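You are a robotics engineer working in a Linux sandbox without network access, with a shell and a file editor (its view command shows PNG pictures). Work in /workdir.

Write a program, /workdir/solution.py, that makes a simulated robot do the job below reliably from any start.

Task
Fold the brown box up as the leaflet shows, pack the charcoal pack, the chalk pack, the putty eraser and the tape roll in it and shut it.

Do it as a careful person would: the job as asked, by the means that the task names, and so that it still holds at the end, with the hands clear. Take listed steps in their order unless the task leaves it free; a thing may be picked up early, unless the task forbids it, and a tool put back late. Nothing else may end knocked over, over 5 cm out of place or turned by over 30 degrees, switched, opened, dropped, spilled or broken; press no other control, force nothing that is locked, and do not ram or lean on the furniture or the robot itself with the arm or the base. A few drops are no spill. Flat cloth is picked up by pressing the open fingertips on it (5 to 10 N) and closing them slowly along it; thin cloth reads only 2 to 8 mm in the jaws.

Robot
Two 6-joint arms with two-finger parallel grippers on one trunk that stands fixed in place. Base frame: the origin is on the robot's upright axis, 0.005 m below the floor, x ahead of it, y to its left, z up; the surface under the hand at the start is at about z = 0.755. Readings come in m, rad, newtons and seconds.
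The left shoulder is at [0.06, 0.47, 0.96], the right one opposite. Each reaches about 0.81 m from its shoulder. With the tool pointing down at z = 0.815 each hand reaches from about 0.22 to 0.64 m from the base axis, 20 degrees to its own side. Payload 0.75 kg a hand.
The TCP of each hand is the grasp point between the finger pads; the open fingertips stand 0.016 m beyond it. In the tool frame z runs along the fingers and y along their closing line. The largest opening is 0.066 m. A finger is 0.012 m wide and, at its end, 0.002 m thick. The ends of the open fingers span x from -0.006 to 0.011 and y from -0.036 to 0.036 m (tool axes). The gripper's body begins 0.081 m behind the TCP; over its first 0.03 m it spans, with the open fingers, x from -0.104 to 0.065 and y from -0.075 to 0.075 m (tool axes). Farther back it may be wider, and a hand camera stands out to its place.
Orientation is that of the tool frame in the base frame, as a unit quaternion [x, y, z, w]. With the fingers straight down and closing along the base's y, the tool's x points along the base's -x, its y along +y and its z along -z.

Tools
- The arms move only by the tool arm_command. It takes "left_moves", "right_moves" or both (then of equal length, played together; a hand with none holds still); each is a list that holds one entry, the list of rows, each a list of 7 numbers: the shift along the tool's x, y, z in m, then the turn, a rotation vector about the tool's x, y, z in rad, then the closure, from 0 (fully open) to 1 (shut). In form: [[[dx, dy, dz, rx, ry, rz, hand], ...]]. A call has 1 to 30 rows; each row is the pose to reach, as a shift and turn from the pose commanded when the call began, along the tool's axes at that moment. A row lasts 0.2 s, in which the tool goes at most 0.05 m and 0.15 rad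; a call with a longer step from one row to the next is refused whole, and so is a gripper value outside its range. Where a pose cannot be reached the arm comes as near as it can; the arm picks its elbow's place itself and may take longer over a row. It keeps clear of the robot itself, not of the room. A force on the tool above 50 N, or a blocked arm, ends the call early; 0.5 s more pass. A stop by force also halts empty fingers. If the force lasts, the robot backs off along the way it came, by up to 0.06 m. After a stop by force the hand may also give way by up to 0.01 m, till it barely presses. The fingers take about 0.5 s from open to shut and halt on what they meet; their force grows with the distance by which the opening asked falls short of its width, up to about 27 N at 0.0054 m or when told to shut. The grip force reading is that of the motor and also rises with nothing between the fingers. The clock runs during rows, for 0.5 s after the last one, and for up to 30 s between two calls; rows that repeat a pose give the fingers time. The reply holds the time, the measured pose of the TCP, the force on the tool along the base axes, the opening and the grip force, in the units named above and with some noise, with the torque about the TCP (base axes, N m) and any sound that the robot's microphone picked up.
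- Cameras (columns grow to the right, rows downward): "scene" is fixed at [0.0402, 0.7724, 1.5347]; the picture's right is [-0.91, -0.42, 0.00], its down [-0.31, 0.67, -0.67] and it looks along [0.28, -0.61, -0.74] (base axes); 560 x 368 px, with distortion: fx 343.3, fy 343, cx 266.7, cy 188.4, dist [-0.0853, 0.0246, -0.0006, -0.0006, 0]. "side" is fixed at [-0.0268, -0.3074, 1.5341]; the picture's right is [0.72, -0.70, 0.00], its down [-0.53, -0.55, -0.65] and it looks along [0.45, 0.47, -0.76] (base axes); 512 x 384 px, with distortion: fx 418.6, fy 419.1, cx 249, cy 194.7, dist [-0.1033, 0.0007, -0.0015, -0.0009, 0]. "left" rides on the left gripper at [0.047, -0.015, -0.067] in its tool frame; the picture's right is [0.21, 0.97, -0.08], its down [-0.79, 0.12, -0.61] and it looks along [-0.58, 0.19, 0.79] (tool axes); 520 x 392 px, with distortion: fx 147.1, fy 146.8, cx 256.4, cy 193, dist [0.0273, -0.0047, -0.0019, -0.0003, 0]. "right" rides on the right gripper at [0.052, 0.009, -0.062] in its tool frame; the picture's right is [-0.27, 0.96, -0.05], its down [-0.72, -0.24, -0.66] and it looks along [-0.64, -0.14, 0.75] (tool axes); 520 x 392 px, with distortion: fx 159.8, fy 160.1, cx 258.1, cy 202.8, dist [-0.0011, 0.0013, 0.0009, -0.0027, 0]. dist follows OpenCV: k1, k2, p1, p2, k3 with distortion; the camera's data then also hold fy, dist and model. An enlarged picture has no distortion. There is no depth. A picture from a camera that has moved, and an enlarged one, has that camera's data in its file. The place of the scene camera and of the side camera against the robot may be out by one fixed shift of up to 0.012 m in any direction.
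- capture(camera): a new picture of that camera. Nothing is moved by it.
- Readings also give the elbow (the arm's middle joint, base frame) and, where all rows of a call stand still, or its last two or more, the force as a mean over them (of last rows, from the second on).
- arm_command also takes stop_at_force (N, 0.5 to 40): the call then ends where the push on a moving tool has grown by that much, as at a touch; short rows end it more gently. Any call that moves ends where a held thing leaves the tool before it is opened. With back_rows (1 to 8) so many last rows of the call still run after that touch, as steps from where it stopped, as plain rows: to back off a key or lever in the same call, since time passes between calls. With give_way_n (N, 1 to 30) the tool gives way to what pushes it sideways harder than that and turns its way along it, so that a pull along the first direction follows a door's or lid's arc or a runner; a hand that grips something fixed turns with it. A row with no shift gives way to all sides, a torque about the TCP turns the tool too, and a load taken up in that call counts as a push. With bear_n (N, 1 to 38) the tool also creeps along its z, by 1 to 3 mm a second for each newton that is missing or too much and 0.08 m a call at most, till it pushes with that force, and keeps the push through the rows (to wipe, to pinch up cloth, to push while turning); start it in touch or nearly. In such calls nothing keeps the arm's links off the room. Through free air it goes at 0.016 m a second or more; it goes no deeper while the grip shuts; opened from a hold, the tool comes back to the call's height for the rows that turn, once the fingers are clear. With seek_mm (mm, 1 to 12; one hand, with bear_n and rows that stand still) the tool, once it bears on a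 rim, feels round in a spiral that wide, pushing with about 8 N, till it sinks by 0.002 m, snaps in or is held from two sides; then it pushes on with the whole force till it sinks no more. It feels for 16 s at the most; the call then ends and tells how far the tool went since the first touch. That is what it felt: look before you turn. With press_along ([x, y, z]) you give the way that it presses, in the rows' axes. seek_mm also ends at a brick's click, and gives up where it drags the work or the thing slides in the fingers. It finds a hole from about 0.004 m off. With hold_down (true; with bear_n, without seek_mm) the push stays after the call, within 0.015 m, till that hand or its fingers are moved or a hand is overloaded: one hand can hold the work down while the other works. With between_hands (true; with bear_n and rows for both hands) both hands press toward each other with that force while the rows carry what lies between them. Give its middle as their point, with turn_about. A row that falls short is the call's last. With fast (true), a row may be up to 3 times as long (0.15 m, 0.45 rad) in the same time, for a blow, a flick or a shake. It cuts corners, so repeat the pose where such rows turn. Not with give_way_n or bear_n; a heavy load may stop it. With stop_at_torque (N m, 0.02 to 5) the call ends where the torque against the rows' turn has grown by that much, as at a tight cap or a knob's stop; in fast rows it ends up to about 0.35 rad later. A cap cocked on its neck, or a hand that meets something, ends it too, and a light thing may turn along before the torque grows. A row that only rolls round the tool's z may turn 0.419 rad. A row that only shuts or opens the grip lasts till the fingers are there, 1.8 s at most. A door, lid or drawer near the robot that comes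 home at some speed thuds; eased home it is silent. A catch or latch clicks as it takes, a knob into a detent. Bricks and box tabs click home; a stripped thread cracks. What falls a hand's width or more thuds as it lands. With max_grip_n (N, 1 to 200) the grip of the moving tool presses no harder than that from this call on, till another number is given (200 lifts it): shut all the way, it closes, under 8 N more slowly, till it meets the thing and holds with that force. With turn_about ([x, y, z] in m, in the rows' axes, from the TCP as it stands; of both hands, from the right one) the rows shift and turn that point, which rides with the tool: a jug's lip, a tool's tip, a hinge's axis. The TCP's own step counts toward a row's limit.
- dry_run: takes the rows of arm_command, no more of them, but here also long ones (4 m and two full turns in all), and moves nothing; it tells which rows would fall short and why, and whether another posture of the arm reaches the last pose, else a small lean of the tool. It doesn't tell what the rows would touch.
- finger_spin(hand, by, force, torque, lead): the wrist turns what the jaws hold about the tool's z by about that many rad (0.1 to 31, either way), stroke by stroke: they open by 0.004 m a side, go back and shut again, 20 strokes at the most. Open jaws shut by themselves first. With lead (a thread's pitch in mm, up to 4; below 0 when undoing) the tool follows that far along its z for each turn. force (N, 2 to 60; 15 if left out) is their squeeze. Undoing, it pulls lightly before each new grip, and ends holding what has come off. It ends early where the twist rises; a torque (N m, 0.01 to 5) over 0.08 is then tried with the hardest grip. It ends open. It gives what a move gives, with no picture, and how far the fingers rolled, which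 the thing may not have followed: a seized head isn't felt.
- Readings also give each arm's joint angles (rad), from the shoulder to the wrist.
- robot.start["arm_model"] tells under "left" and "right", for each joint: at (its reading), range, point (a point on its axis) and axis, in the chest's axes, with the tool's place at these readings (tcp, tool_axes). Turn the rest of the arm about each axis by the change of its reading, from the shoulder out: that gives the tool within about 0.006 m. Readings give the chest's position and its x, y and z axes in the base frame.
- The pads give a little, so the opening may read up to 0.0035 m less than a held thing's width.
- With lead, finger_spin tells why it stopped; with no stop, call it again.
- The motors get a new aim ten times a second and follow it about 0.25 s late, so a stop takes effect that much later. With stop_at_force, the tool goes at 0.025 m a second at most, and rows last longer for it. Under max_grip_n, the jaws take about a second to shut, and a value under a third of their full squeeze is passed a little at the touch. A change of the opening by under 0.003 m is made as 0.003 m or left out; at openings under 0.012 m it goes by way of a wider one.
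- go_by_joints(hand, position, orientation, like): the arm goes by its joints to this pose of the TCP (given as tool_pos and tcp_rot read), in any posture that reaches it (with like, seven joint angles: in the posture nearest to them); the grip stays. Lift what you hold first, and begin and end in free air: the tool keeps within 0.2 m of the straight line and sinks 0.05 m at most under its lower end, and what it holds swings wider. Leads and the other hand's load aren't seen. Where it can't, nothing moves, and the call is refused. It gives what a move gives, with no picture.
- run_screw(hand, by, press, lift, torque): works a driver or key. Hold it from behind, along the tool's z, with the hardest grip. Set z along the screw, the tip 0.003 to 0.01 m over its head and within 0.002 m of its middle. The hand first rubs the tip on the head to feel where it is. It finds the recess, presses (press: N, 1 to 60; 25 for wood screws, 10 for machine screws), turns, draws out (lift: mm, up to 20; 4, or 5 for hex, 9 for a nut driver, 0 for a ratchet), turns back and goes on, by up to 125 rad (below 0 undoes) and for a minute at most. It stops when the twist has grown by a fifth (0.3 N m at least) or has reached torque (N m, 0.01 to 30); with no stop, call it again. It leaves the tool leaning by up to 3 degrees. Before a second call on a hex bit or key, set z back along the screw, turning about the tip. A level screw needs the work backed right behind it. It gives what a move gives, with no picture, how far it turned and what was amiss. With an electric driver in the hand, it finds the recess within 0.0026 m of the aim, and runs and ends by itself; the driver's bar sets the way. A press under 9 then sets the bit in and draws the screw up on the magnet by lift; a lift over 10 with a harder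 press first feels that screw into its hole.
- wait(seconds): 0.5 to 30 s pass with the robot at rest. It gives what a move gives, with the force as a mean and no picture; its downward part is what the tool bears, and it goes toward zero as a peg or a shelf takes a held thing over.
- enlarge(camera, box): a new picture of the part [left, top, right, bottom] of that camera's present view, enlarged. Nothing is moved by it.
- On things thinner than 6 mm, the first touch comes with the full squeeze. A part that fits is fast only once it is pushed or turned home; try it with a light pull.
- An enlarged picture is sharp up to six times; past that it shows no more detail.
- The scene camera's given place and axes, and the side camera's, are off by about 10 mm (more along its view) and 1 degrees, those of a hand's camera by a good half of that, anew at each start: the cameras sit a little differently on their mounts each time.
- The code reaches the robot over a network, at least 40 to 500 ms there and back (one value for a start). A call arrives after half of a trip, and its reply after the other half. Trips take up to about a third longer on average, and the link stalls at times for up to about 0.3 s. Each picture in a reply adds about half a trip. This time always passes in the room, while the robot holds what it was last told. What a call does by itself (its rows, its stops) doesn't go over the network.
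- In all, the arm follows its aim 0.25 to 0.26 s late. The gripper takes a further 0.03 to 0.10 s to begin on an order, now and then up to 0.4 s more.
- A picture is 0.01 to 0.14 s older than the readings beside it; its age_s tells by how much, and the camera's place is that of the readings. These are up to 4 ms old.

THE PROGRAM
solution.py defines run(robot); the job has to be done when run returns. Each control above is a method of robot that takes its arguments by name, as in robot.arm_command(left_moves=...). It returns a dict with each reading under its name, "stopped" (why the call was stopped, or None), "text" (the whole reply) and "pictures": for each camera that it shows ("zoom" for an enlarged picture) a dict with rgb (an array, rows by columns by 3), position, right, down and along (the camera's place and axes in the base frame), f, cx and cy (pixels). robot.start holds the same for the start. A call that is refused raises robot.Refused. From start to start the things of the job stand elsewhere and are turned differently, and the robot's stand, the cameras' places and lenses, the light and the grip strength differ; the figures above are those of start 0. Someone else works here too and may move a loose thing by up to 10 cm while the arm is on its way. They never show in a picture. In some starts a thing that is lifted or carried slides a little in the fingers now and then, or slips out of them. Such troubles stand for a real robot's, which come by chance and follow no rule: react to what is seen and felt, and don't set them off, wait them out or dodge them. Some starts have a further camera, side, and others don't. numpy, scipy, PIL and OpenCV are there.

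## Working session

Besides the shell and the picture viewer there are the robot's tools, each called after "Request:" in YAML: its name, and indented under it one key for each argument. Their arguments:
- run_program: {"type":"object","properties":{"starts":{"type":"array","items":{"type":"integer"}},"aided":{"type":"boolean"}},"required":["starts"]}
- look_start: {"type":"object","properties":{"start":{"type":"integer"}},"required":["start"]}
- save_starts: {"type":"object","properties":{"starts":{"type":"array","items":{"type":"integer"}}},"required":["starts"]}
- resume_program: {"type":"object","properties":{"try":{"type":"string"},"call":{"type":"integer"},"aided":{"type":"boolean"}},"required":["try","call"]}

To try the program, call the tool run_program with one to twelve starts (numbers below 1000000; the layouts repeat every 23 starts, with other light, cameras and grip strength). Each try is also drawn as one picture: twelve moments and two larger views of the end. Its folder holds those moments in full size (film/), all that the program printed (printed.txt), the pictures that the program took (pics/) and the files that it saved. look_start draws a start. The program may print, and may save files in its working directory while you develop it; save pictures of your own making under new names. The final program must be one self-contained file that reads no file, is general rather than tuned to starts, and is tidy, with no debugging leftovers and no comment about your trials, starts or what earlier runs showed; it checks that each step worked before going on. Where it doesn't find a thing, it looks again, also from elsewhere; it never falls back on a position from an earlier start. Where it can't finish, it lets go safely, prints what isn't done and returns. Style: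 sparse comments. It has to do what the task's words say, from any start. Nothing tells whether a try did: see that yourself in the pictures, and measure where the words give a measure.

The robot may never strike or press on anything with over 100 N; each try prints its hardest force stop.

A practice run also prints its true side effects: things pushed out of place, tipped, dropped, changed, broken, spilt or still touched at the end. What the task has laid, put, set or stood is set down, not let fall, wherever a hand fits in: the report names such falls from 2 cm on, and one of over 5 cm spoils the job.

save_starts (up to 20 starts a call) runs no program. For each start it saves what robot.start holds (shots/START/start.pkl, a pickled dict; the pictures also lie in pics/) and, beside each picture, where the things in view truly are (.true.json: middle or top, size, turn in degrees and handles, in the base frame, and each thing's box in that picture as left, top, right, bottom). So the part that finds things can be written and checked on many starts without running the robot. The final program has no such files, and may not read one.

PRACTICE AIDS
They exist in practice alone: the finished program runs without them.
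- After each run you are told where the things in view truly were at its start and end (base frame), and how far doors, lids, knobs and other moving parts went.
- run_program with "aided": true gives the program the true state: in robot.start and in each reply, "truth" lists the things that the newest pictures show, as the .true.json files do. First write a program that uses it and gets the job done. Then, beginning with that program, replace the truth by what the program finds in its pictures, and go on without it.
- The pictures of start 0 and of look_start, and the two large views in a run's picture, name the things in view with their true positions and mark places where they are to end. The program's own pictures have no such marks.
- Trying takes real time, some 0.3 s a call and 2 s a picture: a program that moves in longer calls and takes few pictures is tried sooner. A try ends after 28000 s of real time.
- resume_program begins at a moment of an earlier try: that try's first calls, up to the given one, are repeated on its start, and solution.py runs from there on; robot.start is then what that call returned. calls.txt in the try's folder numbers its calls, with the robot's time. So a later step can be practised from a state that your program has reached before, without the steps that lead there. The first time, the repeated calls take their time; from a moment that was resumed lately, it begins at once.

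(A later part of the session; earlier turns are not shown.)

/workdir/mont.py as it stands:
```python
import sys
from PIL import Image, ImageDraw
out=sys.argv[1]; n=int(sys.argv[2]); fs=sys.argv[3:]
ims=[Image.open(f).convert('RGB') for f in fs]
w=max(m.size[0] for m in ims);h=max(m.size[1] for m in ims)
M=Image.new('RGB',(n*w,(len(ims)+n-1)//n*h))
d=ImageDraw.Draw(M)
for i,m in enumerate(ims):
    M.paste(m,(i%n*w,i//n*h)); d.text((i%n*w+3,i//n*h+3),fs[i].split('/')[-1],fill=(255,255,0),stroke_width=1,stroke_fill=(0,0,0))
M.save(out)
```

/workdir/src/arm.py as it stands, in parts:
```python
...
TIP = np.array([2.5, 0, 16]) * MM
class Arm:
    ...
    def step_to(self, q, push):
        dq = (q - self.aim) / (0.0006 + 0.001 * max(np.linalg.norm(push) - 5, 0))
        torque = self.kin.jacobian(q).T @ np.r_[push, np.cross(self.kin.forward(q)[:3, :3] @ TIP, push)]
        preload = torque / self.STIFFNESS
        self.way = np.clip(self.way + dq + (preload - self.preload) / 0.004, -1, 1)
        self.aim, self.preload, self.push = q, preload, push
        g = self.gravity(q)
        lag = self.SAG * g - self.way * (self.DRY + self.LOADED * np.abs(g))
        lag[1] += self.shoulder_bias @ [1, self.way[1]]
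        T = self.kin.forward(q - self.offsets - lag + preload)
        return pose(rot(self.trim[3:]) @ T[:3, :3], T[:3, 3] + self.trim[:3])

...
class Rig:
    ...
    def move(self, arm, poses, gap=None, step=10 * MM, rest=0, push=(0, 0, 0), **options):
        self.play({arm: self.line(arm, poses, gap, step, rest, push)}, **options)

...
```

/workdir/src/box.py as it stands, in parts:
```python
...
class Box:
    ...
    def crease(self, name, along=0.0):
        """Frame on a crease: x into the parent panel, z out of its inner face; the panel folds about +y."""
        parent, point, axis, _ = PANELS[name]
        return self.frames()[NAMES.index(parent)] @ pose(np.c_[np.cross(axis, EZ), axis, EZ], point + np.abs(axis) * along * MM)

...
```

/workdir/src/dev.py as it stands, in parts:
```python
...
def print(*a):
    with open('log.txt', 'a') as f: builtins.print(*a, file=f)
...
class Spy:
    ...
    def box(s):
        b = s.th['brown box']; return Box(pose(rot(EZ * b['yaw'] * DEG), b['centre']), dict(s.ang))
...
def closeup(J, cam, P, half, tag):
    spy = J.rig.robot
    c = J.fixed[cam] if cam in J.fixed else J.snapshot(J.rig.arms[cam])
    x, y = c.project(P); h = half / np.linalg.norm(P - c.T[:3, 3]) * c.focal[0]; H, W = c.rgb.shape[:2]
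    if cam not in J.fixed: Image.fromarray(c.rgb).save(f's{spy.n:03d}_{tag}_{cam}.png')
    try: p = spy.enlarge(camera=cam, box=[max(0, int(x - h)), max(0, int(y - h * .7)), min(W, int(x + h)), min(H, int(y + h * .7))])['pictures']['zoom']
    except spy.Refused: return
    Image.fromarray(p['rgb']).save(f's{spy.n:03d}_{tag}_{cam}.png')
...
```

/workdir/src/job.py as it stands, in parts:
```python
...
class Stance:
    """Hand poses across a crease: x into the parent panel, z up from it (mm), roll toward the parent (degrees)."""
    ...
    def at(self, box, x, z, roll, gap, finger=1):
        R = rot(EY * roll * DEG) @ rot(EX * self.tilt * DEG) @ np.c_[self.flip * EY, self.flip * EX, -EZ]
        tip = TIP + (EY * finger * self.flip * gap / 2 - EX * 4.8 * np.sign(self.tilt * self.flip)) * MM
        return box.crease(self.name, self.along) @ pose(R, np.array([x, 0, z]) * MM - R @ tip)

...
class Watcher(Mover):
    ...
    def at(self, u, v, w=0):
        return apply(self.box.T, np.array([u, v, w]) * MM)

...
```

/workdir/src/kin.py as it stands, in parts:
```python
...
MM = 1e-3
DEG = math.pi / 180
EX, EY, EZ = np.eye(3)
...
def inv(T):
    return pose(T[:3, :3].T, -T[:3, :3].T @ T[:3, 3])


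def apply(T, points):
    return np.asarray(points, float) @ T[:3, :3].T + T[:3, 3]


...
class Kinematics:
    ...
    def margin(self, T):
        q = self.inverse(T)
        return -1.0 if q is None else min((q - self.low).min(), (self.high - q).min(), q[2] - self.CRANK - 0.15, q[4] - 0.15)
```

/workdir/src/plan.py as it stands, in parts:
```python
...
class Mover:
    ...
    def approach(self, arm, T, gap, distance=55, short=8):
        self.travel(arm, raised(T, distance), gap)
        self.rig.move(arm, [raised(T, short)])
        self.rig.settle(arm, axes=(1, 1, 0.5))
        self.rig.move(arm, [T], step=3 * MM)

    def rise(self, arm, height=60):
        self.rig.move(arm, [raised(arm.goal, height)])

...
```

```bash
cd /workdir && cat src/dev.py src/e2.py src/e3.py build.py logs.sh last.sh; cat off.py t1.py rec.py
```

```text
import pickle, base64, zlib, io, os, re
from PIL import Image
np.set_printoptions(suppress=True, linewidth=200, precision=1)
import builtins
def print(*a):
    with open('log.txt', 'a') as f: builtins.print(*a, file=f)
def tip(J, a, f=-1): return apply(inv(J.box.T) @ a.tool, TIP + EY * f * a.opening / 2) * 1000
def brief(J, a, tag='', f=-1):
    print(f"#{J.rig.robot.n} {tag} {tip(J,a,f).round(1).tolist()} F{(J.box.T[:3,:3].T@a.force).round().astype(int).tolist()} o{a.opening*1000:.1f} {J.rig.robot.state()}".replace(', ', ','))
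SHORT = {'left side': ('side', -1), 'right side': ('side', 1), 'left front ear': ('front ear', -1), 'right front ear': ('front ear', 1),
         'front wall': 'front', 'wall top': 'top', 'inner wall': 'inner', 'left back ear': ('back ear', -1), 'right back ear': ('back ear', 1),
         'back wall': 'back', 'lid': 'lid', 'left lid wing': ('wing', -1), 'right lid wing': ('wing', 1), 'lid flap': 'flap'}
def abbr(k):
    return k if isinstance(k, str) else ''.join(w[0] for w in k[0].split()) + '-+'[k[1] > 0]
def fmt(angles):
    return ' '.join(f'{abbr(k)}={v:.0f}' for k, v in angles.items() if abs(v) > 1.5)
class Spy:
    def __init__(s, robot):
        s.r = robot; s.start = robot.start; s.Refused = robot.Refused; s.n = 0; s.th = {}; s.ang = {}; s.fresh = {}; s.k = 0; s.shown = {}; s.rec = []; s.J = None; s.take(robot.start)
    def take(s, r):
        s.fresh = {}
        for t in r.get('truth', []):
            s.th[t['name']] = t
            if 'moves' in t and t['name'][10:] in SHORT: s.ang[SHORT[t['name'][10:]]] = s.fresh[SHORT[t['name'][10:]]] = t['now']
    def box(s):
        b = s.th['brown box']; return Box(pose(rot(EZ * b['yaw'] * DEG), b['centre']), dict(s.ang))
    def state(s):
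        b = s.th.get('brown box')
        if not b: return ''
        return f"box {[round(x*1000) for x in b['centre']]} {b['yaw']:.0f} t{b['tilt']} " + s.changed()
    def changed(s):
        new = {k: s.fresh[k] for k in NAMES if k in s.fresh and abs(s.fresh[k] - s.shown.get(k, 0)) > 1.5}; s.shown.update(new)
        return ' '.join(f'{abbr(k)}={v:.0f}' for k, v in new.items())
    def __getattr__(s, name):
        def f(**k):
            s.n += 1
            r = getattr(s.r, name)(**k); s.take(r)
            s.last = r
            if s.J and name == 'arm_command':
                s.rec.append((s.n, {a.name: a.command for a in s.J.rig.arms.values()}, {x: y for x, y in r.items() if x not in ('pictures', 'truth', 'text')}))
                if s.n % 5 == 0: pickle.dump(s.rec, open('rec.pkl', 'wb'))
            odd = [l for l in r['text'].split('\n') if not re.match(r'(left_|right_|chest|time_s|taken|left joints|right joints|[\d.]+ times|every row)', l)]
            if odd: print(f'  #{s.n} !', ' | '.join(odd)[:300])
            return r
        return f
def note(J, tag=''):
    r = J.rig
    o = ' '.join(f"{a.name[0]}: e{(J.box.T[:3,:3].T@a.error()[:3]*1000).round().astype(int).tolist()} fz{a.force[2]:.0f} o{a.opening*1000:.1f}" for a in r.arms.values() if a.aim is not None and a.tool[2,3]<J.box.T[2,3]+0.29)
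    print(f'#{r.robot.n} {tag} {o} | {r.robot.state()}'.replace(', ', ','))
def snap(J, tag, P=None, half=0.16, cams=('scene', 'side')):
    spy = J.rig.robot
    for cam in cams:
        if cam in ('left', 'right'):
            p = spy.capture(camera=cam)['pictures'][cam]
        elif cam in J.fixed:
            c = J.fixed[cam]; Q = J.box.T[:3, 3] + 0.03 * EZ if P is None else P
            x, y = c.project(Q); h = half / np.linalg.norm(Q - c.T[:3, 3]) * c.focal[0]
            H, W = c.rgb.shape[:2]
            p = spy.enlarge(camera=cam, box=[max(0, int(x - h)), max(0, int(y - h * .7)), min(W, int(x + h)), min(H, int(y + h * .7))])['pictures']['zoom']
        else: continue
        Image.fromarray(p['rgb']).save(f's{spy.n:03d}_{tag}_{cam}.png')
def checkpoint(J, tag):
    spy = J.rig.robot; J.rig.robot = None; J.rig.heard = ''
    import copy
    K = copy.deepcopy(J); J.rig.robot = spy
    for c in K.fixed.values():
        for a, v in list(vars(c).items()):
            if isinstance(v, np.ndarray) and v.size > 1e4: setattr(c, a, np.zeros(v.shape[:2] + (0,)))
    open(f'ck_{tag}.txt', 'w').write(base64.b64encode(zlib.compress(pickle.dumps(Packer.pack(K)))).decode() + f' {spy.n}')
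    print(f'CHECKPOINT {tag} call {spy.n}')
class Packer:
    @staticmethod
    def pack(o):
        f = io.BytesIO()
        class P(pickle.Pickler):
            def persistent_id(s, x):
                return x.__name__ if isinstance(x, type) and globals().get(x.__name__) is x and x.__module__ == Packer.__module__ else None
        P(f).dump(o); return f.getvalue()
    @staticmethod
    def unpack(b):
        class U(pickle.Unpickler):
            def persistent_load(s, n): return globals()[n]
        return U(io.BytesIO(b)).load()
def restore(spy):
    b, n = CHECK.split()
    J = Packer.unpack(pickle.loads(zlib.decompress(base64.b64decode(b)))); J.rig.robot = spy; spy.n = int(n); spy.J = J
    return J
def overlay(view, box, name):
    im = view.rgb.copy()
    _, _, px, _, bk = box.contour(view)
    for p, b in zip(px, bk): im[int(round(p[1])), int(round(p[0]))] = (255, 0, 255) if b else (0, 255, 0)
    Image.fromarray(im).save(name)
def run(robot):
    import traceback
    spy = Spy(robot)
    J = restore(spy) if CHECK else Job(spy)
    spy.J = J
    try: experiment(J, J.rig, J.rig.left, J.rig.right, spy)
    except Exception: print(traceback.format_exc()[-700:])
    pickle.dump(spy.rec, open('rec.pkl', 'wb'))
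    checkpoint(J, 'end')
ITEMS = {'charcoal pack': 'charcoal pack', 'chalk pack': 'chalk pack', 'putty eraser': 'putty eraser', 'tape roll': 'tape roll'}
def true_things(J):
    spy = J.rig.robot
    J.things = {k: Thing(J.frame @ pose(rot(EZ * spy.th[k]['yaw'] * DEG), spy.th[k]['centre']), np.array(spy.th[k]['size'])) for k in ITEMS if k in spy.th}
def dump_views(J, views, name, **more):
    import copy
    vs = [copy.copy(v) for v in views]
    for v in vs: v.log = None
    open(name, 'wb').write(Packer.pack(dict(views=vs, th=dict(J.rig.robot.th), frame=J.frame, board=J.board, **more)))
real_look, real_survey = Job.look, Job.survey
USE_TRUTH = True
def dev_survey(J):
    spy = J.rig.robot; views = real_survey(J); J.frame = pose()
    if spy.th:
        J.frame = J.box.T @ inv(spy.box().T)
        if USE_TRUTH: true_things(J)
    print(f"#{spy.n} SURVEY", (J.box.T[:3,3]*1000).round(), 'off', ((J.box.T[:3,3]-spy.box().T[:3,3])*1000).round() if spy.th else '', 'agree', round(agreement(views, J.box), 2), 'edge', [round(x,2) for x in J.edge], 'board', (J.board.T[:2,3]*1000).round(), (J.board.size*1000).round())
    dump_views(J, views, 'survey.pkl', box=J.box)
    return views
def dev_look(J, creases, *a, **k):
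    spy = J.rig.robot; guess = J.box.bent({n: x[0] for n, x in creases.items()}); spy.ang = {}
    views = real_look(J, creases, *a, **k); est = J.box
    if not spy.th:
        print(f"#{spy.n} LOOK {(est.T[:2,3]*1000).round().astype(int).tolist()} {rotvec(est.T[:3,:3])[2]/DEG:.0f} a{agreement(views, est):.2f} " + fmt({n: est.angles[n] for n in creases}))
        dump_views(J, views, f'look{spy.n:04d}.pkl', guess=guess, creases=creases, true=None)
        return views
    true = Box(J.frame @ spy.box().T, guess.angles | spy.ang); true.T[2, 3] = est.T[2, 3]
    dump_views(J, views, f'look{spy.n:04d}.pkl', guess=guess, creases=creases, true=true)
    D = inv(true.T) @ est.T
    print(f"#{spy.n} LOOK {(true.T[:2,3]*1000).round().astype(int).tolist()} {spy.th['brown box']['yaw']:.0f} d{(D[:2,3]*1000).round().astype(int).tolist()} a{agreement(views, est):.2f} ".replace(', ', ',')
          + ' '.join(f'{abbr(n)}={true.angles[n]:.0f}({est.angles[n]-true.angles[n]:+.0f})' for n in NAMES if n in creases or abs(true.angles[n] - est.angles[n]) > 4))
    if USE_TRUTH:
        J.box = Box(est.T if np.linalg.norm(D[:2, 3]) < 0.004 else true.T, true.angles); true_things(J)
    return views
Job.look, Job.survey = dev_look, dev_survey
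def traced(J):
    play = Rig.play
    def f(s, tracks, **k):
        import sys
        fr = sys._getframe(1)
        while fr.f_code.co_name in ('move', 'swing', 'nudge', 'settle'): fr = fr.f_back
        try: play(s, tracks, **k)
        finally:
            if fr.f_code.co_name not in QUIET:
                for a in tracks: brief(J, a, f"{fr.f_code.co_name}:{fr.f_lineno-fr.f_code.co_firstlineno} {a.name[0]} e{(J.box.T[:3,:3].T@a.error()[:3]*1000).round().astype(int).tolist()} g{s.robot.last[a.name+'_grip_force']:.0f}", 0)
    Rig.play = f
QUIET = {'travel', 'approach', 'rise'}
def rewind(J, rec, n):
    """set the arms' state to that after call n of an earlier try"""
    _, cmds, reply = [r for r in rec if r[0] == n][0]
    for a in J.rig.arms.values():
        a.take(reply); a.command = cmds[a.name]; a.aim = a.q + a.offsets; a.trim = np.zeros(6); a.gap = a.opening
    J.rig.robot.n = n
def closeup(J, cam, P, half, tag):
    spy = J.rig.robot
    c = J.fixed[cam] if cam in J.fixed else J.snapshot(J.rig.arms[cam])
    x, y = c.project(P); h = half / np.linalg.norm(P - c.T[:3, 3]) * c.focal[0]; H, W = c.rgb.shape[:2]
    if cam not in J.fixed: Image.fromarray(c.rgb).save(f's{spy.n:03d}_{tag}_{cam}.png')
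    try: p = spy.enlarge(camera=cam, box=[max(0, int(x - h)), max(0, int(y - h * .7)), min(W, int(x + h)), min(H, int(y + h * .7))])['pictures']['zoom']
    except spy.Refused: return
    Image.fromarray(p['rgb']).save(f's{spy.n:03d}_{tag}_{cam}.png')
def chain(J):
    a = J.rig.robot.ang; b = Box(pose(), dict(a))
    p = b.point('inner', 50, -195) * 1000
    return f"({a['front']},{a['top']},{a['inner']}) tab x{p[1]+96.5:.2f} z{p[2]:.2f}"
def experiment(J,rig,L,R,spy):
    def b(tag): print(tag,tip(J,L,1).round(1).tolist(),f'o{L.opening*1000:.1f} g{spy.last["left_grip_force"]}',L.force.round().tolist(),spy.ang.get(('side',1)),spy.th['brown box']['centre'][0])
    s=Stance(('side',1),-35,-1,0)
    if L.kin.margin(s.at(J.box,3,1.5,0,50))<0.1: s=Stance(('side',1),-35,1,0)
    for grip,force in ((9,14),(15,18)):
        press=-force*EZ
        J.approach(L,s.at(J.box,3,1.5,-2.5,50.5),50.5*MM)
        rig.move(L,[L.goal],push=press,rest=1); b('press')
        rig.move(L,[s.at(J.box,3,1.5,-2.5,48)],31*MM,push=press,rest=3,max_grip_n=grip); b('squeeze')
        for r in (0,3,6,10,15,25):
            rig.move(L,[s.at(J.box,3,1.5,r,47)],31*MM,step=5*MM,push=press); b(f'roll{r}')
            if L.opening<0.036: break
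        rig.move(L,[s.at(J.box,3,3,5,55)],55*MM,rest=1); J.rise(L,60); b('up')
        if spy.ang['side',1]>3: break
def experiment(J,rig,L,R,spy):
    for a in (L,R): a.preload=np.zeros(6);a.push=np.zeros(3)
    def b(tag,f=1): brief(J,L,f'{tag} g{spy.last.get("left_grip_force")}',f)
    # drag
    G=hand_pose(J.at(0,50,1.5),J.way(0,1)); up=lambda T,h: pose(None,EZ*h*MM)@T
    rig.swing(L,up(G,50),FULL_GAP); rig.move(L,[up(G,8)]); rig.move(L,[G],step=3*MM); rig.move(L,[G],push=-15*EZ,rest=1); b('pressed')
    goal=pose(None,[0.41,0.2,J.box.T[2,3]]); G2=goal@inv(J.box.T)@G
    for k in range(1,7): rig.move(L,[blend(G,G2,k/6)],push=-15*EZ,step=5*MM); b('dragged')
    goal=spy.box().T
    rig.move(L,[up(G2,90)]); J.box=refine([J.snapshot(L)],Box(goal),reaches=(20,14,9,6,4,3)); print(J.box.T[:3,3]*1000,rotvec(J.box.T[:3,:3])/DEG); b('up')
    checkpoint(J,'d')
    def P(x,z,t,g,f=1): return hand_pose(J.at(-91.5+x,0,z),J.way(1,0),J.way(t,0)*DEG,f,g*MM)
    def A(r,a,t,g,f,off=0): return P(-r*math.cos(a*DEG)-off*math.sin(a*DEG),r*math.sin(a*DEG)-off*math.cos(a*DEG),t,g,f)
    g=50
    rig.swing(L,P(3,50,-2.5,g),g*MM); rig.move(L,[P(3,12,-2.5,g)]); rig.settle(L)
    J.box=refine([J.snapshot(L)],J.box)
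    rig.move(L,[P(3,1.5,-2.5,g)],step=3*MM)
    F=-14*EZ
    rig.move(L,[L.goal],push=F,rest=1); b('press')
    rig.move(L,[P(3,1.5,-2.5,48)],0,push=F,rest=3,max_grip_n=9); b('squeeze')
    for t in (15,40,55): rig.move(L,[P(3,1.5,t,47)],0,push=F,step=4*MM); b(f'roll{t}')
    rig.move(L,[P(3,1.5,35,47)],0,push=F,step=4*MM); b('unroll')
    rig.move(L,[P(3,3,30,54)],54*MM,rest=2); b('off')
    a0=spy.ang['side',-1]
    rig.move(L,[A(50,a0,-25,30,-1,6)],30*MM); b('lean')
    rig.move(L,[A(28,a0,-25,30,-1,13)],30*MM,step=4*MM); b('under')
    for a,g in ((a0+10,16),(a0+20,10),(55,6),(58,3),(60,0)):
        rig.move(L,[A(24,a,-25,max(g,3),-1,1.5+g/3)],g*MM,step=2*MM,rest=1,max_grip_n=20); b(f'close{g}')
    snap(J,'a',J.at(-110,0,20),0.07,('side','left'))
    for t in (0,25,40,55):
        rig.move(L,[A(24,t+85,t,3,-1,1.5)],step=3*MM); b(f'turn{t}')
    snap(J,'b',J.at(-80,0,20),0.07,('side','left'))
    checkpoint(J,'f')
    rig.move(L,[A(24,140,t,g,-1,1.5) for t,g in ((45,10),(30,18),(15,26),(0,34))],np.array([10,18,26,34])*MM,step=4*MM); b('handover',-1)
    for a in (150,160,170,178):
        rig.move(L,[A(24,a,-10,34,-1,1.5)],step=2*MM,push=-6*EZ,rest=1); b(f'press{a}',-1)
    for a in (150,130,110,90,70):
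        rig.move(L,[A(24,a,-10,40,-1,1.5)],40*MM,step=2*MM); b(f'back{a}',-1)
import sys,glob,pickle,os
# build.py exp.py [checkpoint file [call]]
parts=[l.strip() for l in open('src/ORDER')]
s=''.join(open(f'src/{p}.py').read() for p in parts)
if len(sys.argv)>1:
    s+=open('src/dev.py').read()
    s+='\nCHECK=%r\n'%(open(glob.glob(sys.argv[2])[0]).read() if len(sys.argv)>2 else None)
    if len(sys.argv)>3:
        rec=[r for r in pickle.load(open(os.path.dirname(glob.glob(sys.argv[2])[0])+'/rec.pkl','rb')) if r[0]==int(sys.argv[3])]
        s+='REC=pickle.loads(%r)\n'%pickle.dumps(rec)
    s+=open(sys.argv[1]).read()
open('solution.py','w').write(s)
compile(s,'solution.py','exec')
n=$(ls -d /workdir/runs/*/ | sort | tail -1 | sed 's/.*runs.\([0-9]*\)_.*/\1/'); for d in /workdir/runs/${n}_*; do echo "== $(basename $d)"; grep -E "${1:-.}" $d/log.txt | tail -n ${2:-200} | cut -c1-${3:-200}; done
d=$(ls -d /workdir/runs/*/ | sort | tail -1); tail -n ${2:-200} $d/log.txt | cut -c1-300; ls $d/s[0-9]*.png >/dev/null 2>&1 && python3 /workdir/mont.py /workdir/v/a.png ${1:-3} $d/s[0-9]*.png; true
# offline helpers: load a checkpoint without the robot
import pickle, json, glob, os, sys
exec(''.join(open(f'/workdir/src/{p.strip()}.py').read() for p in open('/workdir/src/ORDER')))
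import builtins
_p=print
exec(open('/workdir/src/dev.py').read())
print=builtins.print
np.set_printoptions(suppress=True, linewidth=200, precision=3)
def load(pat):
    b,n=open(sorted(glob.glob(pat))[-1]).read().split()
    return Packer.unpack(pickle.loads(zlib.decompress(base64.b64decode(b))))
class Fake:
    """perfect robot for planning tests"""
    class Refused(Exception): pass
    def __init__(s,J): s.J=J; s.n=0; s.rows=0; s.last={}
    def state(s): return ''
    def reply(s):
        s.n+=1; r={'text':'','stopped':None}
        for a in s.J.rig.arms.values():
            q=(a.aim-a.offsets) if a.aim is not None else a.q; T=a.kin.forward(q); n=a.name
            r[n+'_tcp_rot']=Rotation.from_matrix(T[:3,:3]).as_quat(); r[n+'_tool_pos']=T[:3,3]; r[n+'_joint angles']=np.insert(q,2,0)
            r[n+'_opening']=s.opening(a); r[n+'_ft_force']=[0,0,0]; r[n+'_grip_force']=0
        s.last=r
        return r
    def opening(s,a):
        f=sys._getframe()
        while f:
            if f.f_code.co_name=='lever': return a.gap+0.008
            f=f.f_back
        return max(a.gap,0.0025)
    def arm_command(s,**k):
        s.rows+=len((k.get('left_moves') or k.get('right_moves'))[0]); return s.reply()
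    def wait(s,**k): return s.reply()
    def go_by_joints(s,**k): return s.reply()
def offline(pat):
    J=load(pat); J.rig.robot=Fake(J); Job.look=fake_look
    return J
def show(J,arm,tag=''):
    T=inv(J.box.T)@arm.goal
    print(tag,arm.name,'tip',np.round(apply(T,TIP)*1000),'z',T[:3,2].round(2),'x',T[:3,0].round(2),'q',arm.aim.round(2),'clear',round(J.clearance_test(arm,True)(arm.aim,arm.gap)*1000))
def verbose():
    ap=Mover.approach
    def f(J,arm,*a,**k): ap(J,arm,*a,**k); show(J,arm,sys._getframe(1).f_code.co_name)
    Mover.approach=f

def fake_look(J,creases,target=None):
    global track
    keep=track; track=lambda v,b,c:b; Job.snapshot=lambda *a:None; Job.overviews=lambda *a:[]
    try: real_look(J,creases,target)
    finally: track=keep
def layout(n):
    s=pickle.load(open(f'/workdir/shots/{n}/start.pkl','rb')); th={}
    for f in glob.glob(f'/workdir/shots/{n}/pics/*.true.json'):
        for t in json.load(open(f))['things']: th[t['name']]=t
    class R: start=s
    J=Job(R); J.rig.robot=Fake(J); Job.look=fake_look; d=pickle.load(open('/workdir/layouts.pkl','rb'))[n]
    J.box=Box(d['T']); J.board=Thing(*d['board']); J.edge=d['edge']; J.rig.robot.th=th
    b=th['brown box']; J.frame=d['T']@inv(pose(rot(EZ*b['yaw']*DEG),b['centre'])); true_things(J)
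    J.wake(); J.park(J.right); J.park(J.left)
    return J
exec(open('off.py').read())
import traceback,time
from multiprocessing import Pool
def one(n):
    J=layout(n); t=time.time(); msg='ok'
    try:
        for s in (-1,1): J.raise_side(s)
        for s in (-1,1): J.turn_ear(('front ear',s),[J.at(-s*u,-180,1.5) for u in (70,30)])
        J.lever('top',J.box.point('inner',0,-192),(0,)); J.look({'top':(19,8),'inner':(5,8)})
        J.curl_front(); J.lock_front()
    except Trouble as e: msg=str(e)+' '+' '.join(f'{f.name}:{f.lineno}' for f in traceback.extract_tb(e.__traceback__)[1:])
    return f"{n} {J.box.T[:2,3].round(3)} {rotvec(J.box.T[:3,:3])[2]/DEG:.0f} {msg} {J.rig.robot.n} {J.rig.robot.rows} {time.time()-t:.0f}s"
for r in Pool(2).map(one,[int(x) for x in sys.argv[1:]] or range(20)): print(r)
# rec.py run_glob arm first last : readings in the box frame of the nearest earlier look
exec(open('/workdir/off.py').read())
d=sorted(glob.glob('/workdir/runs/'+sys.argv[1]))[-1]; J=load(d+'/ck_end.txt'); a=J.rig.arms[sys.argv[2]]
looks={int(f[-8:-4]):f for f in glob.glob(d+'/look*.pkl')}; looks[0]=d+'/survey.pkl'; cache={}
for n,cmd,r in pickle.load(open(d+'/rec.pkl','rb')):
    if int(sys.argv[3])<=n<=int(sys.argv[4]):
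        k=max(k for k in looks if k<=n)
        if k not in cache:
            x=Packer.unpack(open(looks[k],'rb').read()) if os.path.exists(looks[k]) else {'box':J.box}; cache[k]=x.get('box') or x.get('true') or x.get('est')
        B=cache[k].T; a.take(r); T=inv(B)@a.tool; C=inv(B)@a.correction(a.q)@cmd[a.name]
        f=lambda p:str(np.round(p*1000,1).tolist()).replace(', ',',')
        print(n,'f-',f(apply(T,TIP-EY*a.opening/2)),'f+',f(apply(T,TIP+EY*a.opening/2)),'o%.1f g%.0f'%(a.opening*1000,r[a.name+'_grip_force']),'z',T[:3,2].round(2),'lead',(1000*(apply(C,TIP)-apply(T,TIP))).round(),'F',(B[:3,:3].T@a.force).round())
```

```bash
cd /workdir && cat runs/033*/log.txt | cut -c1-150 | head -30; cat > src/e2.py <<'E'
def experiment(J,rig,L,R,spy):
    name=('side',1)
    s=Stance(name,-35,-1,0)
    if L.kin.margin(s.at(J.box,3,1.5,0,50))<0.1: s=Stance(name,-35,1,0)
    def tips():
        C=inv(J.box.crease(name))@L.tool
        return [(apply(C,TIP+EY*f*s.flip*L.opening/2)/MM)[::2].round(1).tolist() for f in (1,-1)]
    def b(tag): print(tag,*tips(),f'o{L.opening*1000:.1f} g{spy.last["left_grip_force"]}',L.force.round().astype(int).tolist(),spy.ang.get(name),round(spy.th['brown box']['centre'][0]*1000))
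    press=-14*EZ
    J.approach(L,s.at(J.box,6,6,-8,56),56*MM); b('near')
    for r in (-8,-6,-5,-4,-3,-2,-1,0,2,0,-2,-4,-6,-8):
        z=max(1.5,-1.5-56*math.sin(r*DEG))
        rig.move(L,[s.at(J.box,6,z,r,56)],push=press,rest=1); b(f'r{r}')
    J.rise(L,60)
E
python3 build.py src/e2.py 'runs/032_start0/ck_end.txt'
```

```text
press [138.8, -35.6, 3.4] o50.1 g2.4 [14.0, -8.0, 28.0] 0.0 0.396
squeeze [136.8, -35.8, 3.1] o48.2 g7.4 [-0.0, -0.0, 24.0] -0.0 0.396
roll0 [136.5, -35.8, 5.0] o48.0 g7.5 [15.0, -8.0, 9.0] 2.6 0.396
roll3 [135.7, -35.8, 8.3] o47.7 g7.9 [19.0, -12.0, 7.0] 6.6 0.396
roll6 [124.6, -35.2, 8.3] o36.0 g0.8 [12.0, -9.0, 9.0] 0.3 0.395
roll10 [120.7, -35.4, 10.1] o31.4 g2.0 [6.0, -6.0, 12.0] 0.3 0.395
up [143.4, -34.7, 67.8] o55.4 g0.0 [-2.0, 2.0, -9.0] 0.3 0.393
press [137.2, -36.5, 3.1] o49.8 g1.5 [3.0, -1.0, 29.0] 0.3 0.394
squeeze [133.9, -36.3, 3.2] o46.6 g13.1 [16.0, -9.0, 26.0] 0.5 0.394
roll0 [131.8, -36.5, 4.8] o42.8 g15.3 [17.0, -10.0, 10.0] 2.8 0.392
roll3 [131.5, -36.1, 7.3] o42.6 g14.7 [20.0, -13.0, 10.0] 5.7 0.392
roll6 [121.8, -35.3, 8.3] o31.5 g0.0 [11.0, -8.0, 14.0] -0.0 0.39
up [143.5, -35.3, 67.0] o55.4 g0.1 [-2.0, -0.0, -8.0] 0.0 0.387
CHECKPOINT end call 221
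```

Request:
resume_program:
  try: "032_start0"
  call: 197
  aided: true

```text
start 0: the program ran to its end; ended at 502 s after 18 calls; force stops 0; side effects: none; picture: runs/034_start0/film.png
truly, at the start (base frame, m): brown box middle [0.468, 0.219, 0.756], turned 13.0 degrees; charcoal pack middle [0.326, -0.111, 0.771], turned 107.0 degrees; brown box inside top [0.468, 0.221, 0.758], turned 13.0 degrees; chalk pack middle [0.409, -0.101, 0.771], turned 160.0 degrees; putty eraser middle [0.484, -0.08, 0.771], turned 111.0 degrees; tape roll middle [0.576, -0.013, 0.771], turned -128.0 degrees; narrow green board middle [0.447, -0.073, 0.758], turned 108.0 degrees; red drape middle [0.419, -0.323, 0.773], its own corners [[0.386, -0.309, 0.755], [0.342, -0.379, 0.772], [0.495, -0.379, 0.755], [0.438, -0.234, 0.755]], 28% lying open; brown box left side middle [0.357, 0.193, 0.756], turned to 0.0 degrees (shut 90.0, open 0.0); brown box left front ear middle [0.386, 0.074, 0.756], turned to -0.0 degrees (shut 90.0, open 0.0); brown box left back ear middle [0.33, 0.308, 0.756], turned to 0.0 degrees (shut 90.0, open 0.0); brown box inner wall middle [0.508, 0.053, 0.756], turned to 0.0 degrees (shut 90.0, open 0.0); brown box front wall middle [0.496, 0.103, 0.756], turned to -0.0 degrees (shut 90.0, open 0.0); brown box wall top middle [0.502, 0.078, 0.756], turned to -0.0 degrees (shut 90.0, open 0.0); brown box back wall middle [0.44, 0.335, 0.756], turned to -0.0 degrees (shut 90.0, open 0.0); brown box left lid wing middle [0.311, 0.425, 0.756], turned to 0.0 degrees (shut 90.0, open 0.0)
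truly, at the end (base frame, m): brown box middle [0.396, 0.236, 0.756], turned 0.0 degrees; charcoal pack middle [0.326, -0.111, 0.771], turned 107.0 degrees; brown box inside top [0.396, 0.238, 0.758], turned 0.0 degrees; chalk pack middle [0.409, -0.101, 0.771], turned 160.0 degrees; putty eraser middle [0.484, -0.08, 0.771], turned 111.0 degrees; tape roll middle [0.576, -0.013, 0.771], turned -128.0 degrees; brown box right side middle [0.51, 0.235, 0.756], turned to 0.0 degrees (shut 90.0, open 0.0); brown box right front ear middle [0.509, 0.113, 0.756], turned to 0.3 degrees (shut 90.0, open 0.0); brown box front wall middle [0.395, 0.117, 0.756], turned to 0.3 degrees (shut 90.0, open 0.0); brown box right back ear middle [0.511, 0.354, 0.756], turned to 0.2 degrees (shut 90.0, open 0.0); brown box wall top middle [0.395, 0.091, 0.756], turned to -0.0 degrees (shut 90.0, open 0.0); brown box inner wall middle [0.394, 0.065, 0.757], turned to -0.0 degrees (shut 90.0, open 0.0); brown box back wall middle [0.397, 0.355, 0.756], turned to -0.0 degrees (shut 90.0, open 0.0); brown box left side middle [0.301, 0.237, 0.779], turned to 81.4 degrees (shut 90.0, open 0.0); box leaflet middle [0.749, 0.149, 0.887], turned -84.0 degrees; brown box left front ear middle [0.3, 0.115, 0.778], turned to -1.1 degrees (shut 90.0, open 0.0)
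truly, parts that move: brown box left side turns from 90 (shut) to 0 (open) degrees: 0 at the start, 0 to 81.5 on the way, 81.4 at the end; brown box left front ear turns from 90 (shut) to 0 (open) degrees: -0 at the start, -1.1 to -0 on the way, -1.1 at the end; brown box left back ear turns from 90 (shut) to 0 (open) degrees: 0 at the start, -1.1 to 0 on the way, -1.1 at the end; brown box inner wall turns from 90 (shut) to 0 (open) degrees: 0 at the start, 0 to 0 on the way, -0 at the end; brown box front wall turns from 90 (shut) to 0 (open) degrees: -0 at the start, -0 to 0.3 on the way, 0.3 at the end; brown box wall top turns from 90 (shut) to 0 (open) degrees: -0 at the start, -0 to -0 on the way, -0 at the end; brown box back wall turns from 90 (shut) to 0 (open) degrees: -0 at the start, -0 to -0 on the way, -0 at the end; brown box left lid wing turns from 90 (shut) to 0 (open) degrees: 0 at the start, 0 to 0 on the way, 0 at the end
```

```bash
cd /workdir && ./logs.sh
```

```text
== 034_start0
near [4.5, 10.0] [-49.5, 2.8] o54.5 g0.0 [-3, 1, 11] 0.0 396
r-8 [4.5, 9.6] [-49.8, 2.7] o54.7 g0.1 [10, -6, 28] 0.0 396
r-6 [5.7, 8.1] [-49.4, 2.5] o55.4 g0.1 [12, -8, 12] 0.0 396
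r-5 [6.1, 6.6] [-49.4, 2.4] o55.7 g0.0 [12, -7, 10] 0.0 396
r-4 [6.7, 5.8] [-49.3, 2.3] o56.1 g0.1 [14, -8, 9] 0.0 396
r-3 [6.8, 5.2] [-49.2, 2.3] o56.1 g0.1 [14, -9, 10] 0.0 396
r-2 [7.0, 5.0] [-50.0, 3.1] o57.1 g0.0 [17, -9, 9] 0.0 396
r-1 [7.0, 5.0] [-49.8, 4.4] o56.8 g0.1 [18, -9, 8] 0.0 396
r0 [7.1, 5.0] [-49.7, 5.1] o56.8 g0.1 [17, -10, 8] 0.0 396
r2 [7.3, 4.7] [-49.3, 6.9] o56.6 g0.0 [19, -12, 7] 0.0 396
r0 [6.7, 5.2] [-50.1, 5.5] o56.8 g0.0 [-13, 8, 20] 0.0 396
r-2 [6.7, 5.2] [-50.4, 3.5] o57.1 g0.5 [-15, 9, 21] 0.0 396
r-4 [4.9, 6.0] [-50.9, 2.7] o55.9 g0.0 [-21, 11, 21] 0.0 396
r-6 [4.9, 8.1] [-50.7, 2.8] o55.9 g0.1 [-20, 11, 20] 0.0 396
r-8 [4.5, 10.1] [-50.7, 2.9] o55.7 g0.1 [-21, 12, 20] 0.0 396
CHECKPOINT end call 215
```

```bash
cd /workdir && grep -n LOOK runs/032_start0/log.txt | head -5; python3 rec.py '032*t0' left 38 50 | cut -c1-140; cat > src/e2.py <<'E'
def experiment(J,rig,L,R,spy):
    name=('side',1)
    s=Stance(name,-35,-1,0)
    if L.kin.margin(s.at(J.box,3,1.5,0,50))<0.1: s=Stance(name,-35,1,0)
    J.box.T[2,3]+=0.0037
    def tips():
        C=inv(J.box.crease(name))@L.tool
        return [(apply(C,TIP+EY*f*s.flip*L.opening/2)/MM)[::2].round(1).tolist() for f in (1,-1)]
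    def b(tag): print(tag,*tips(),f'o{L.opening*1000:.1f} g{spy.last["left_grip_force"]}',L.force.round().astype(int).tolist(),spy.ang.get(name),round(spy.th['brown box']['centre'][0]*1000))
    for force,grip,r0 in ((24,9,-3.5),(24,14,-3.5),(24,6,-3.5)):
        press=-force*EZ
        J.approach(L,s.at(J.box,3,1.5,r0,51),51*MM); 
        rig.move(L,[L.goal],push=press,rest=1); b('press')
        rig.move(L,[s.at(J.box,3,1.5,r0,48)],31*MM,push=press,rest=3,max_grip_n=grip); b('squeeze')
        for r in (0,3,5,7,10,15,25):
            rig.move(L,[s.at(J.box,3,1.5,r,47)],31*MM,step=5*MM,push=press); b(f'roll{r}')
            if r==3 and grip==9: closeup(J,'left',J.at(136,-35,3),0.02,'a')
            if L.opening<0.038: break
        rig.move(L,[s.at(J.box,3,3,5,55)],55*MM,rest=1); J.rise(L,60); b('up')
        if spy.ang['side',1]>3: break
E
python3 build.py src/e2.py 'runs/032_start0/ck_end.txt'
```

```text
3:#58 LOOK [480,218] 14 d[0,-1] a0.90 s-=30(-1)
4:#74 LOOK [482,217] 14 d[-1,-1] a0.87 s-=61(-0)
5:#94 LOOK [404,235] 0 d[0,1] a0.91 s-=82(-9)
6:#109 LOOK [404,235] 0 d[0,0] a0.97 s+=0(-1)
7:#127 LOOK [405,235] 0 d[1,1] a0.97 s+=0(-0)
40 f- [-86.3,69.0,52.3] f+ [-137.3,69.1,50.1] o51.0 g0 z [ 0.04  0.   -1.  ] lead [-1.  2.  3.] F [ 1. -3.  6.]
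41 f- [-87.8,70.9,9.7] f+ [-138.7,70.7,7.5] o51.0 g0 z [ 0.04 -0.   -1.  ] lead [ 0.  0. -0.] F [ 3. -3.  6.]
42 f- [-88.3,67.5,9.3] f+ [-139.2,67.6,7.0] o51.0 g0 z [ 0.05  0.   -1.  ] lead [ 3. -3.  4.] F [-7. 11.  3.]
43 f- [-87.2,69.7,9.2] f+ [-138.2,69.7,6.8] o51.0 g0 z [ 0.05  0.   -1.  ] lead [ 3. -1. 13.] F [  7. -11.  -8.]
44 f- [-88.4,70.9,9.5] f+ [-139.4,70.9,7.1] o51.0 g0 z [ 0.05  0.   -1.  ] lead [ 2. -3. 13.] F [  8. -10.  -7.]
45 f- [-89.7,71.8,4.1] f+ [-140.1,71.6,1.9] o50.5 g0 z [ 0.04 -0.   -1.  ] lead [-1. -0. -2.] F [ 0. -0. 14.]
46 f- [-89.3,71.8,4.1] f+ [-139.9,71.6,1.7] o50.7 g0 z [ 0.05  0.   -1.  ] lead [ -9.   7. -11.] F [ 3. -6. 26.]
47 f- [-89.7,71.8,4.2] f+ [-135.7,71.8,2.2] o46.1 g8 z [ 0.05  0.   -1.  ] lead [-4.  4. -8.] F [-7.  9. 18.]
48 f- [-87.0,69.3,6.2] f+ [-112.3,69.7,40.7] o42.8 g8 z [-0.81 -0.01 -0.59] lead [  5.   1. -16.] F [-23.  16.  36.]
49 f- [-88.5,68.1,6.1] f+ [-112.1,68.2,26.8] o31.4 g0 z [-0.66 -0.02 -0.75] lead [3. 0. 1.] F [-5.  2.  3.]
50 f- [-88.1,68.4,5.5] f+ [-110.4,68.5,24.5] o29.3 g0 z [-0.65 -0.02 -0.76] lead [2. 0. 2.] F [10. -6. 12.]
```

Request:
resume_program:
  try: "032_start0"
  call: 197
  aided: true

```text
start 0: the program ran to its end; ended at 535 s after 39 calls; force stops 0; side effects: none; picture: runs/035_start0/film.png
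truly, at the start (base frame, m): brown box middle [0.468, 0.219, 0.756], turned 13.0 degrees; charcoal pack middle [0.326, -0.111, 0.771], turned 107.0 degrees; brown box inside top [0.468, 0.221, 0.758], turned 13.0 degrees; chalk pack middle [0.409, -0.101, 0.771], turned 160.0 degrees; putty eraser middle [0.484, -0.08, 0.771], turned 111.0 degrees; tape roll middle [0.576, -0.013, 0.771], turned -128.0 degrees; narrow green board middle [0.447, -0.073, 0.758], turned 108.0 degrees; red drape middle [0.419, -0.323, 0.773], its own corners [[0.386, -0.309, 0.755], [0.342, -0.379, 0.772], [0.495, -0.379, 0.755], [0.438, -0.234, 0.755]], 28% lying open; brown box left side middle [0.357, 0.193, 0.756], turned to 0.0 degrees (shut 90.0, open 0.0); brown box left front ear middle [0.386, 0.074, 0.756], turned to -0.0 degrees (shut 90.0, open 0.0); brown box left back ear middle [0.33, 0.308, 0.756], turned to 0.0 degrees (shut 90.0, open 0.0); brown box inner wall middle [0.508, 0.053, 0.756], turned to 0.0 degrees (shut 90.0, open 0.0); brown box front wall middle [0.496, 0.103, 0.756], turned to -0.0 degrees (shut 90.0, open 0.0); brown box wall top middle [0.502, 0.078, 0.756], turned to -0.0 degrees (shut 90.0, open 0.0); brown box back wall middle [0.44, 0.335, 0.756], turned to -0.0 degrees (shut 90.0, open 0.0); brown box left lid wing middle [0.311, 0.425, 0.756], turned to 0.0 degrees (shut 90.0, open 0.0)
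truly, at the end (base frame, m): brown box middle [0.382, 0.239, 0.756], turned -1.0 degrees; charcoal pack middle [0.326, -0.111, 0.771], turned 107.0 degrees; brown box inside top [0.382, 0.241, 0.758], turned -1.0 degrees; chalk pack middle [0.409, -0.101, 0.771], turned 160.0 degrees; putty eraser middle [0.484, -0.08, 0.771], turned 111.0 degrees; tape roll middle [0.576, -0.013, 0.771], turned -128.0 degrees; brown box right side middle [0.497, 0.238, 0.756], turned to 0.0 degrees (shut 90.0, open 0.0); brown box right front ear middle [0.495, 0.116, 0.756], turned to 0.4 degrees (shut 90.0, open 0.0); brown box front wall middle [0.381, 0.12, 0.756], turned to 0.1 degrees (shut 90.0, open 0.0); brown box wall top middle [0.381, 0.094, 0.756], turned to -0.0 degrees (shut 90.0, open 0.0); brown box right back ear middle [0.498, 0.357, 0.756], turned to 0.3 degrees (shut 90.0, open 0.0); brown box inner wall middle [0.38, 0.069, 0.756], turned to -0.0 degrees (shut 90.0, open 0.0); brown box back wall middle [0.384, 0.359, 0.756], turned to -0.0 degrees (shut 90.0, open 0.0); brown box left side middle [0.287, 0.241, 0.779], turned to 81.2 degrees (shut 90.0, open 0.0); box leaflet middle [0.749, 0.149, 0.887], turned -84.0 degrees; brown box left front ear middle [0.286, 0.119, 0.778], turned to -1.0 degrees (shut 90.0, open 0.0)
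truly, parts that move: brown box left side turns from 90 (shut) to 0 (open) degrees: 0 at the start, 0 to 81.5 on the way, 81.2 at the end; brown box left front ear turns from 90 (shut) to 0 (open) degrees: -0 at the start, -1.1 to -0 on the way, -1 at the end; brown box left back ear turns from 90 (shut) to 0 (open) degrees: 0 at the start, -1.1 to 0 on the way, -1.1 at the end; brown box inner wall turns from 90 (shut) to 0 (open) degrees: 0 at the start, 0 to 0 on the way, -0 at the end; brown box front wall turns from 90 (shut) to 0 (open) degrees: -0 at the start, -0 to 0.3 on the way, 0.1 at the end; brown box wall top turns from 90 (shut) to 0 (open) degrees: -0 at the start, -0 to -0 on the way, -0 at the end; brown box back wall turns from 90 (shut) to 0 (open) degrees: -0 at the start, -0 to -0 on the way, -0 at the end; brown box left lid wing turns from 90 (shut) to 0 (open) degrees: 0 at the start, 0 to 0 on the way, 0 at the end
```

```bash
cd /workdir && ./last.sh 2
```

```text
press [2.6, 1.5] [-47.8, -1.2] o50.5 g0.0 [14, -7, 34] 0.0 396
squeeze [2.1, 1.6] [-45.4, -0.9] o47.6 g8.3 [16, -9, 31] -0.0 396
roll0 [2.8, 1.2] [-44.5, 1.3] o47.3 g7.5 [20, -10, 14] 3.4 396
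roll3 [3.5, 1.4] [-42.9, 4.1] o46.5 g7.5 [20, -11, 12] 6.3 394
roll5 [4.2, 1.6] [-41.1, 5.5] o45.5 g7.8 [18, -10, 12] 7.1 392
roll7 [4.3, 1.5] [-40.8, 6.7] o45.4 g7.2 [21, -12, 12] 8.8 392
roll10 [4.4, 1.4] [-25.9, 6.1] o30.7 g0.1 [10, -8, 16] 0.0 392
up [3.1, 62.5] [-52.3, 67.4] o55.6 g0.1 [-3, 0, -8] 0.0 391
press [2.3, 1.6] [-49.7, -0.9] o52.1 g0.1 [16, -8, 29] 0.0 391
squeeze [0.9, 1.2] [-40.9, -1.1] o41.9 g13.3 [14, -8, 31] -0.0 391
roll0 [1.4, 1.3] [-38.5, 1.6] o39.9 g8.5 [21, -12, 12] 2.5 389
roll3 [1.5, 1.8] [-37.9, 3.9] o39.5 g12.7 [21, -13, 12] 5.2 389
roll5 [1.7, 1.8] [-37.7, 5.1] o39.5 g12.7 [21, -12, 12] 6.9 389
roll7 [0.9, 1.4] [-31.7, 5.2] o32.8 g0.1 [18, -12, 12] -0.0 388
up [2.9, 63.0] [-51.5, 68.2] o54.7 g0.0 [-1, 0, -9] 0.1 384
press [5.9, 1.6] [-44.4, -1.2] o50.4 g0.1 [-6, 4, 27] 0.1 384
squeeze [4.1, 1.3] [-44.1, -1.2] o48.2 g6.4 [21, -13, 23] -0.0 384
roll0 [4.0, 1.3] [-33.2, 1.1] o37.2 g7.9 [14, -9, 10] -0.0 384
up [6.1, 65.2] [-48.9, 70.3] o55.3 g0.1 [-1, 1, -9] 0.0 382
CHECKPOINT end call 236
```

View /workdir/v/a.png

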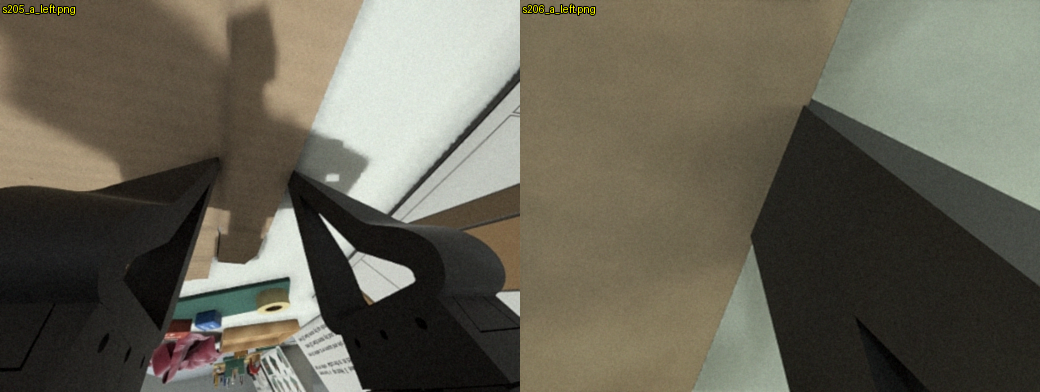

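```bash
cd /workdir && grep -n "def lever" -A24 src_ctx3/job.py; grep -n "def step_to" -A8 src_ctx3/arm.py; ls runs | tr '\n' ' '; grep -h -E "s\+=" runs/018_*/log.txt runs/017_*/log.txt | head -12 | cut -c1-140
```

```text
72:    def lever(self, name, edge, places=(0, 35, -35, 70, -70)):
73-        """Raises a panel off the table: one fingertip pins the crease, the other clamps the cut edge, and the hand rolls."""
74-        arm, rig, press = self.left, self.rig, -14 * EZ
75-        x, _, z = apply(inv(self.box.crease(name)), edge) / MM
76-        gap = 5.5 - x + min(z / 6, 3)
77-        start = -2.5
78-        options = [(cost + (55 - roll) / 40, (s, roll)) for cost, s in stances(name, places) for roll in (55, 45, 35)]
79-        s, roll = self.choose(arm, options, lambda o: [o[0].at(self.box, 3, z, t, gap) for z, t in ((60, 0), (2, 0), (2, o[1] / 2), (12, o[1]))])
80-        self.approach(arm, s.at(self.box, 3, 1.5, start, gap), gap * MM)
81-        rig.move(arm, [arm.goal], push=press, rest=1)
82-        rig.move(arm, [s.at(self.box, 3, 1.5, start, gap - 2.5)], (gap - 19) * MM, push=press, rest=3, max_grip_n=9)
83-        held = arm.opening / MM
84-        caught = held > gap - 15
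85-        if caught:
86-            rig.move(arm, [s.at(self.box, 3, 1.5, roll, held - 3)], (held - 14) * MM, step=5 * MM, push=press, rest=12)
87-            rig.move(arm, [s.at(self.box, 3, 1.5, roll - 12, held - 3)], step=5 * MM, push=press)
88-        rig.move(arm, [s.at(self.box, 3, 3, roll - 15 if caught else 0, gap + 4)], (gap + 4) * MM, rest=1)
89-        rig.move(arm, [s.at(self.box, 3, z, 0, gap + 4) for z in (6, 75)])
90-        return roll + 6 if caught else 0
91-
92-    def fork(self, name):
93-        arm, rig = self.left, self.rig
94-        angle = self.box.angles[name]
95-        options = [(cost + abs(lean - 15) / 30, (s, lean)) for cost, s in stances(name, (0, 35, -35, 70, -70))
96-                   for lean in (5, 10, 15, 20) if angle + lean > 58]
71:    def step_to(self, q, push):
72-        dq = (q - self.aim) / 0.0006
73-        torque = self.kin.jacobian(q).T @ np.r_[push, np.cross(self.kin.forward(q)[:3, :3] @ TIP, push)]
74-        preload = torque / self.STIFFNESS
75-        self.way = np.clip(self.way + dq + (preload - self.preload) / 0.004, -1, 1)
76-        self.aim, self.preload, self.push = q, preload, push
77-        g = self.gravity(q)
78-        lag = self.SAG * g - self.way * (self.DRY + self.LOADED * np.abs(g))
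79-        lag[1] += self.shoulder_bias @ [1, self.way[1]]
002_start1 003_start2 004_start18 004_start2 004_start8 005_start2 006_start2 007_start2 008_start2 009_start2 010_start2 011_start2 012_start2 013_start2 014_start2 015_start2 016_start2 017_start2 018_start2 019_start2 020_start2 021_start2 022_start2 023_start2 024_start2 025_start2 026_start2 027_start2 028_start2 029_start2 030_start2 031_start2 032_start0 032_start14 032_start5 033_start0 034_start0 035_start0 #100 LOOK [404, 230] 0 s+=29 s-=81
#112 LOOK [402, 231] -1 s+=29 s-=81
#125 LOOK [407, 232] -1 s+=48 s-=81
#132 fork:10 l e[-1,3,-5] g22 [96.3,36.8,16.6] F[23,-11,-3] o2.2 box [408,230,745] -1 t0 s-=81 s+=72
#133 raise_side:7 l e[-1,1,-3] g22 [83.9,38.6,12.0] F[5,-1,7] o2.2 box [414,231,745] 0 t0 s-=81 s+=137 fe+=-3 be+=-3
#135 raise_side:9 l e[-3,1,-5] g22 [95.2,38.2,17.3] F[-16,9,5] o2.2 box [411,231,745] 0 t0 s-=81 s+=87
#136 raise_side:10 l e[-3,2,-5] g0 [95.4,38.1,17.3] F[7,-3,0] o36.0 box [411,231,745] 0 t0 s-=81 s+=82
#141 LOOK [411, 231] 0 s+=82 s-=81
```

```bash
cd /workdir && sed -i 's|dq = (q - self.aim) / (0.0006 + 0.001 \* max(np.linalg.norm(push) - 5, 0))|dq = (q - self.aim) / 0.0006|' src/arm.py && cat > src/e2.py <<'E'
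def experiment(J,rig,L,R,spy):
    name=('side',1)
    s=max((Stance(name,112,f,t) for f in (1,-1) for t in (0,)),key=lambda s:L.kin.margin(s.at(J.box,3,1.5,0,50)))
    J.frame[2,3]+=0.0037
    def tips():
        C=inv(J.box.crease(name))@L.tool
        return [(apply(C,TIP+EY*f*s.flip*L.opening/2)/MM)[::2].round(1).tolist() for f in (1,-1)]
    def b(tag): print(tag,*tips(),f'o{L.opening*1000:.1f} g{spy.last["left_grip_force"]}',L.force.round().astype(int).tolist(),spy.ang.get(name),round(spy.th['brown box']['centre'][0]*1000),spy.th['brown box']['tilt'])
    for grip in (6,9,14,20):
        press=-8*EZ
        J.box.T=J.frame@spy.box().T
        J.approach(L,s.at(J.box,0,1.5,-1.8,47),47*MM); 
        rig.move(L,[L.goal],push=press,rest=1); b('press')
        rig.move(L,[s.at(J.box,0,1.5,-1.8,43)],30*MM,push=press,rest=3,max_grip_n=14); b('squeeze')
        rig.move(L,[s.at(J.box,-1.5,-1.5,0,42)],43*MM,push=press,rest=3); b('seat')
        rig.move(L,[s.at(J.box,-1.5,-1.5,0,40)],30*MM,push=-3*EZ,rest=3,max_grip_n=grip); b('squeeze')
        for r in (3,6,9,12,15,25,40):
            rig.move(L,[s.at(J.box,-1.5,-1.5+3.5*math.sin(r*DEG),r,39)],30*MM,step=5*MM,push=-3*EZ); b(f'roll{r}')
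            if L.opening<0.034: break
        rig.move(L,[s.at(J.box,0,3,5,45)],45*MM,rest=1); J.rise(L,60); b('up')
        if spy.ang['side',1]>3: break
E
python3 build.py src/e2.py 'runs/032_start0/ck_end.txt'
```

```text
(no output)
```

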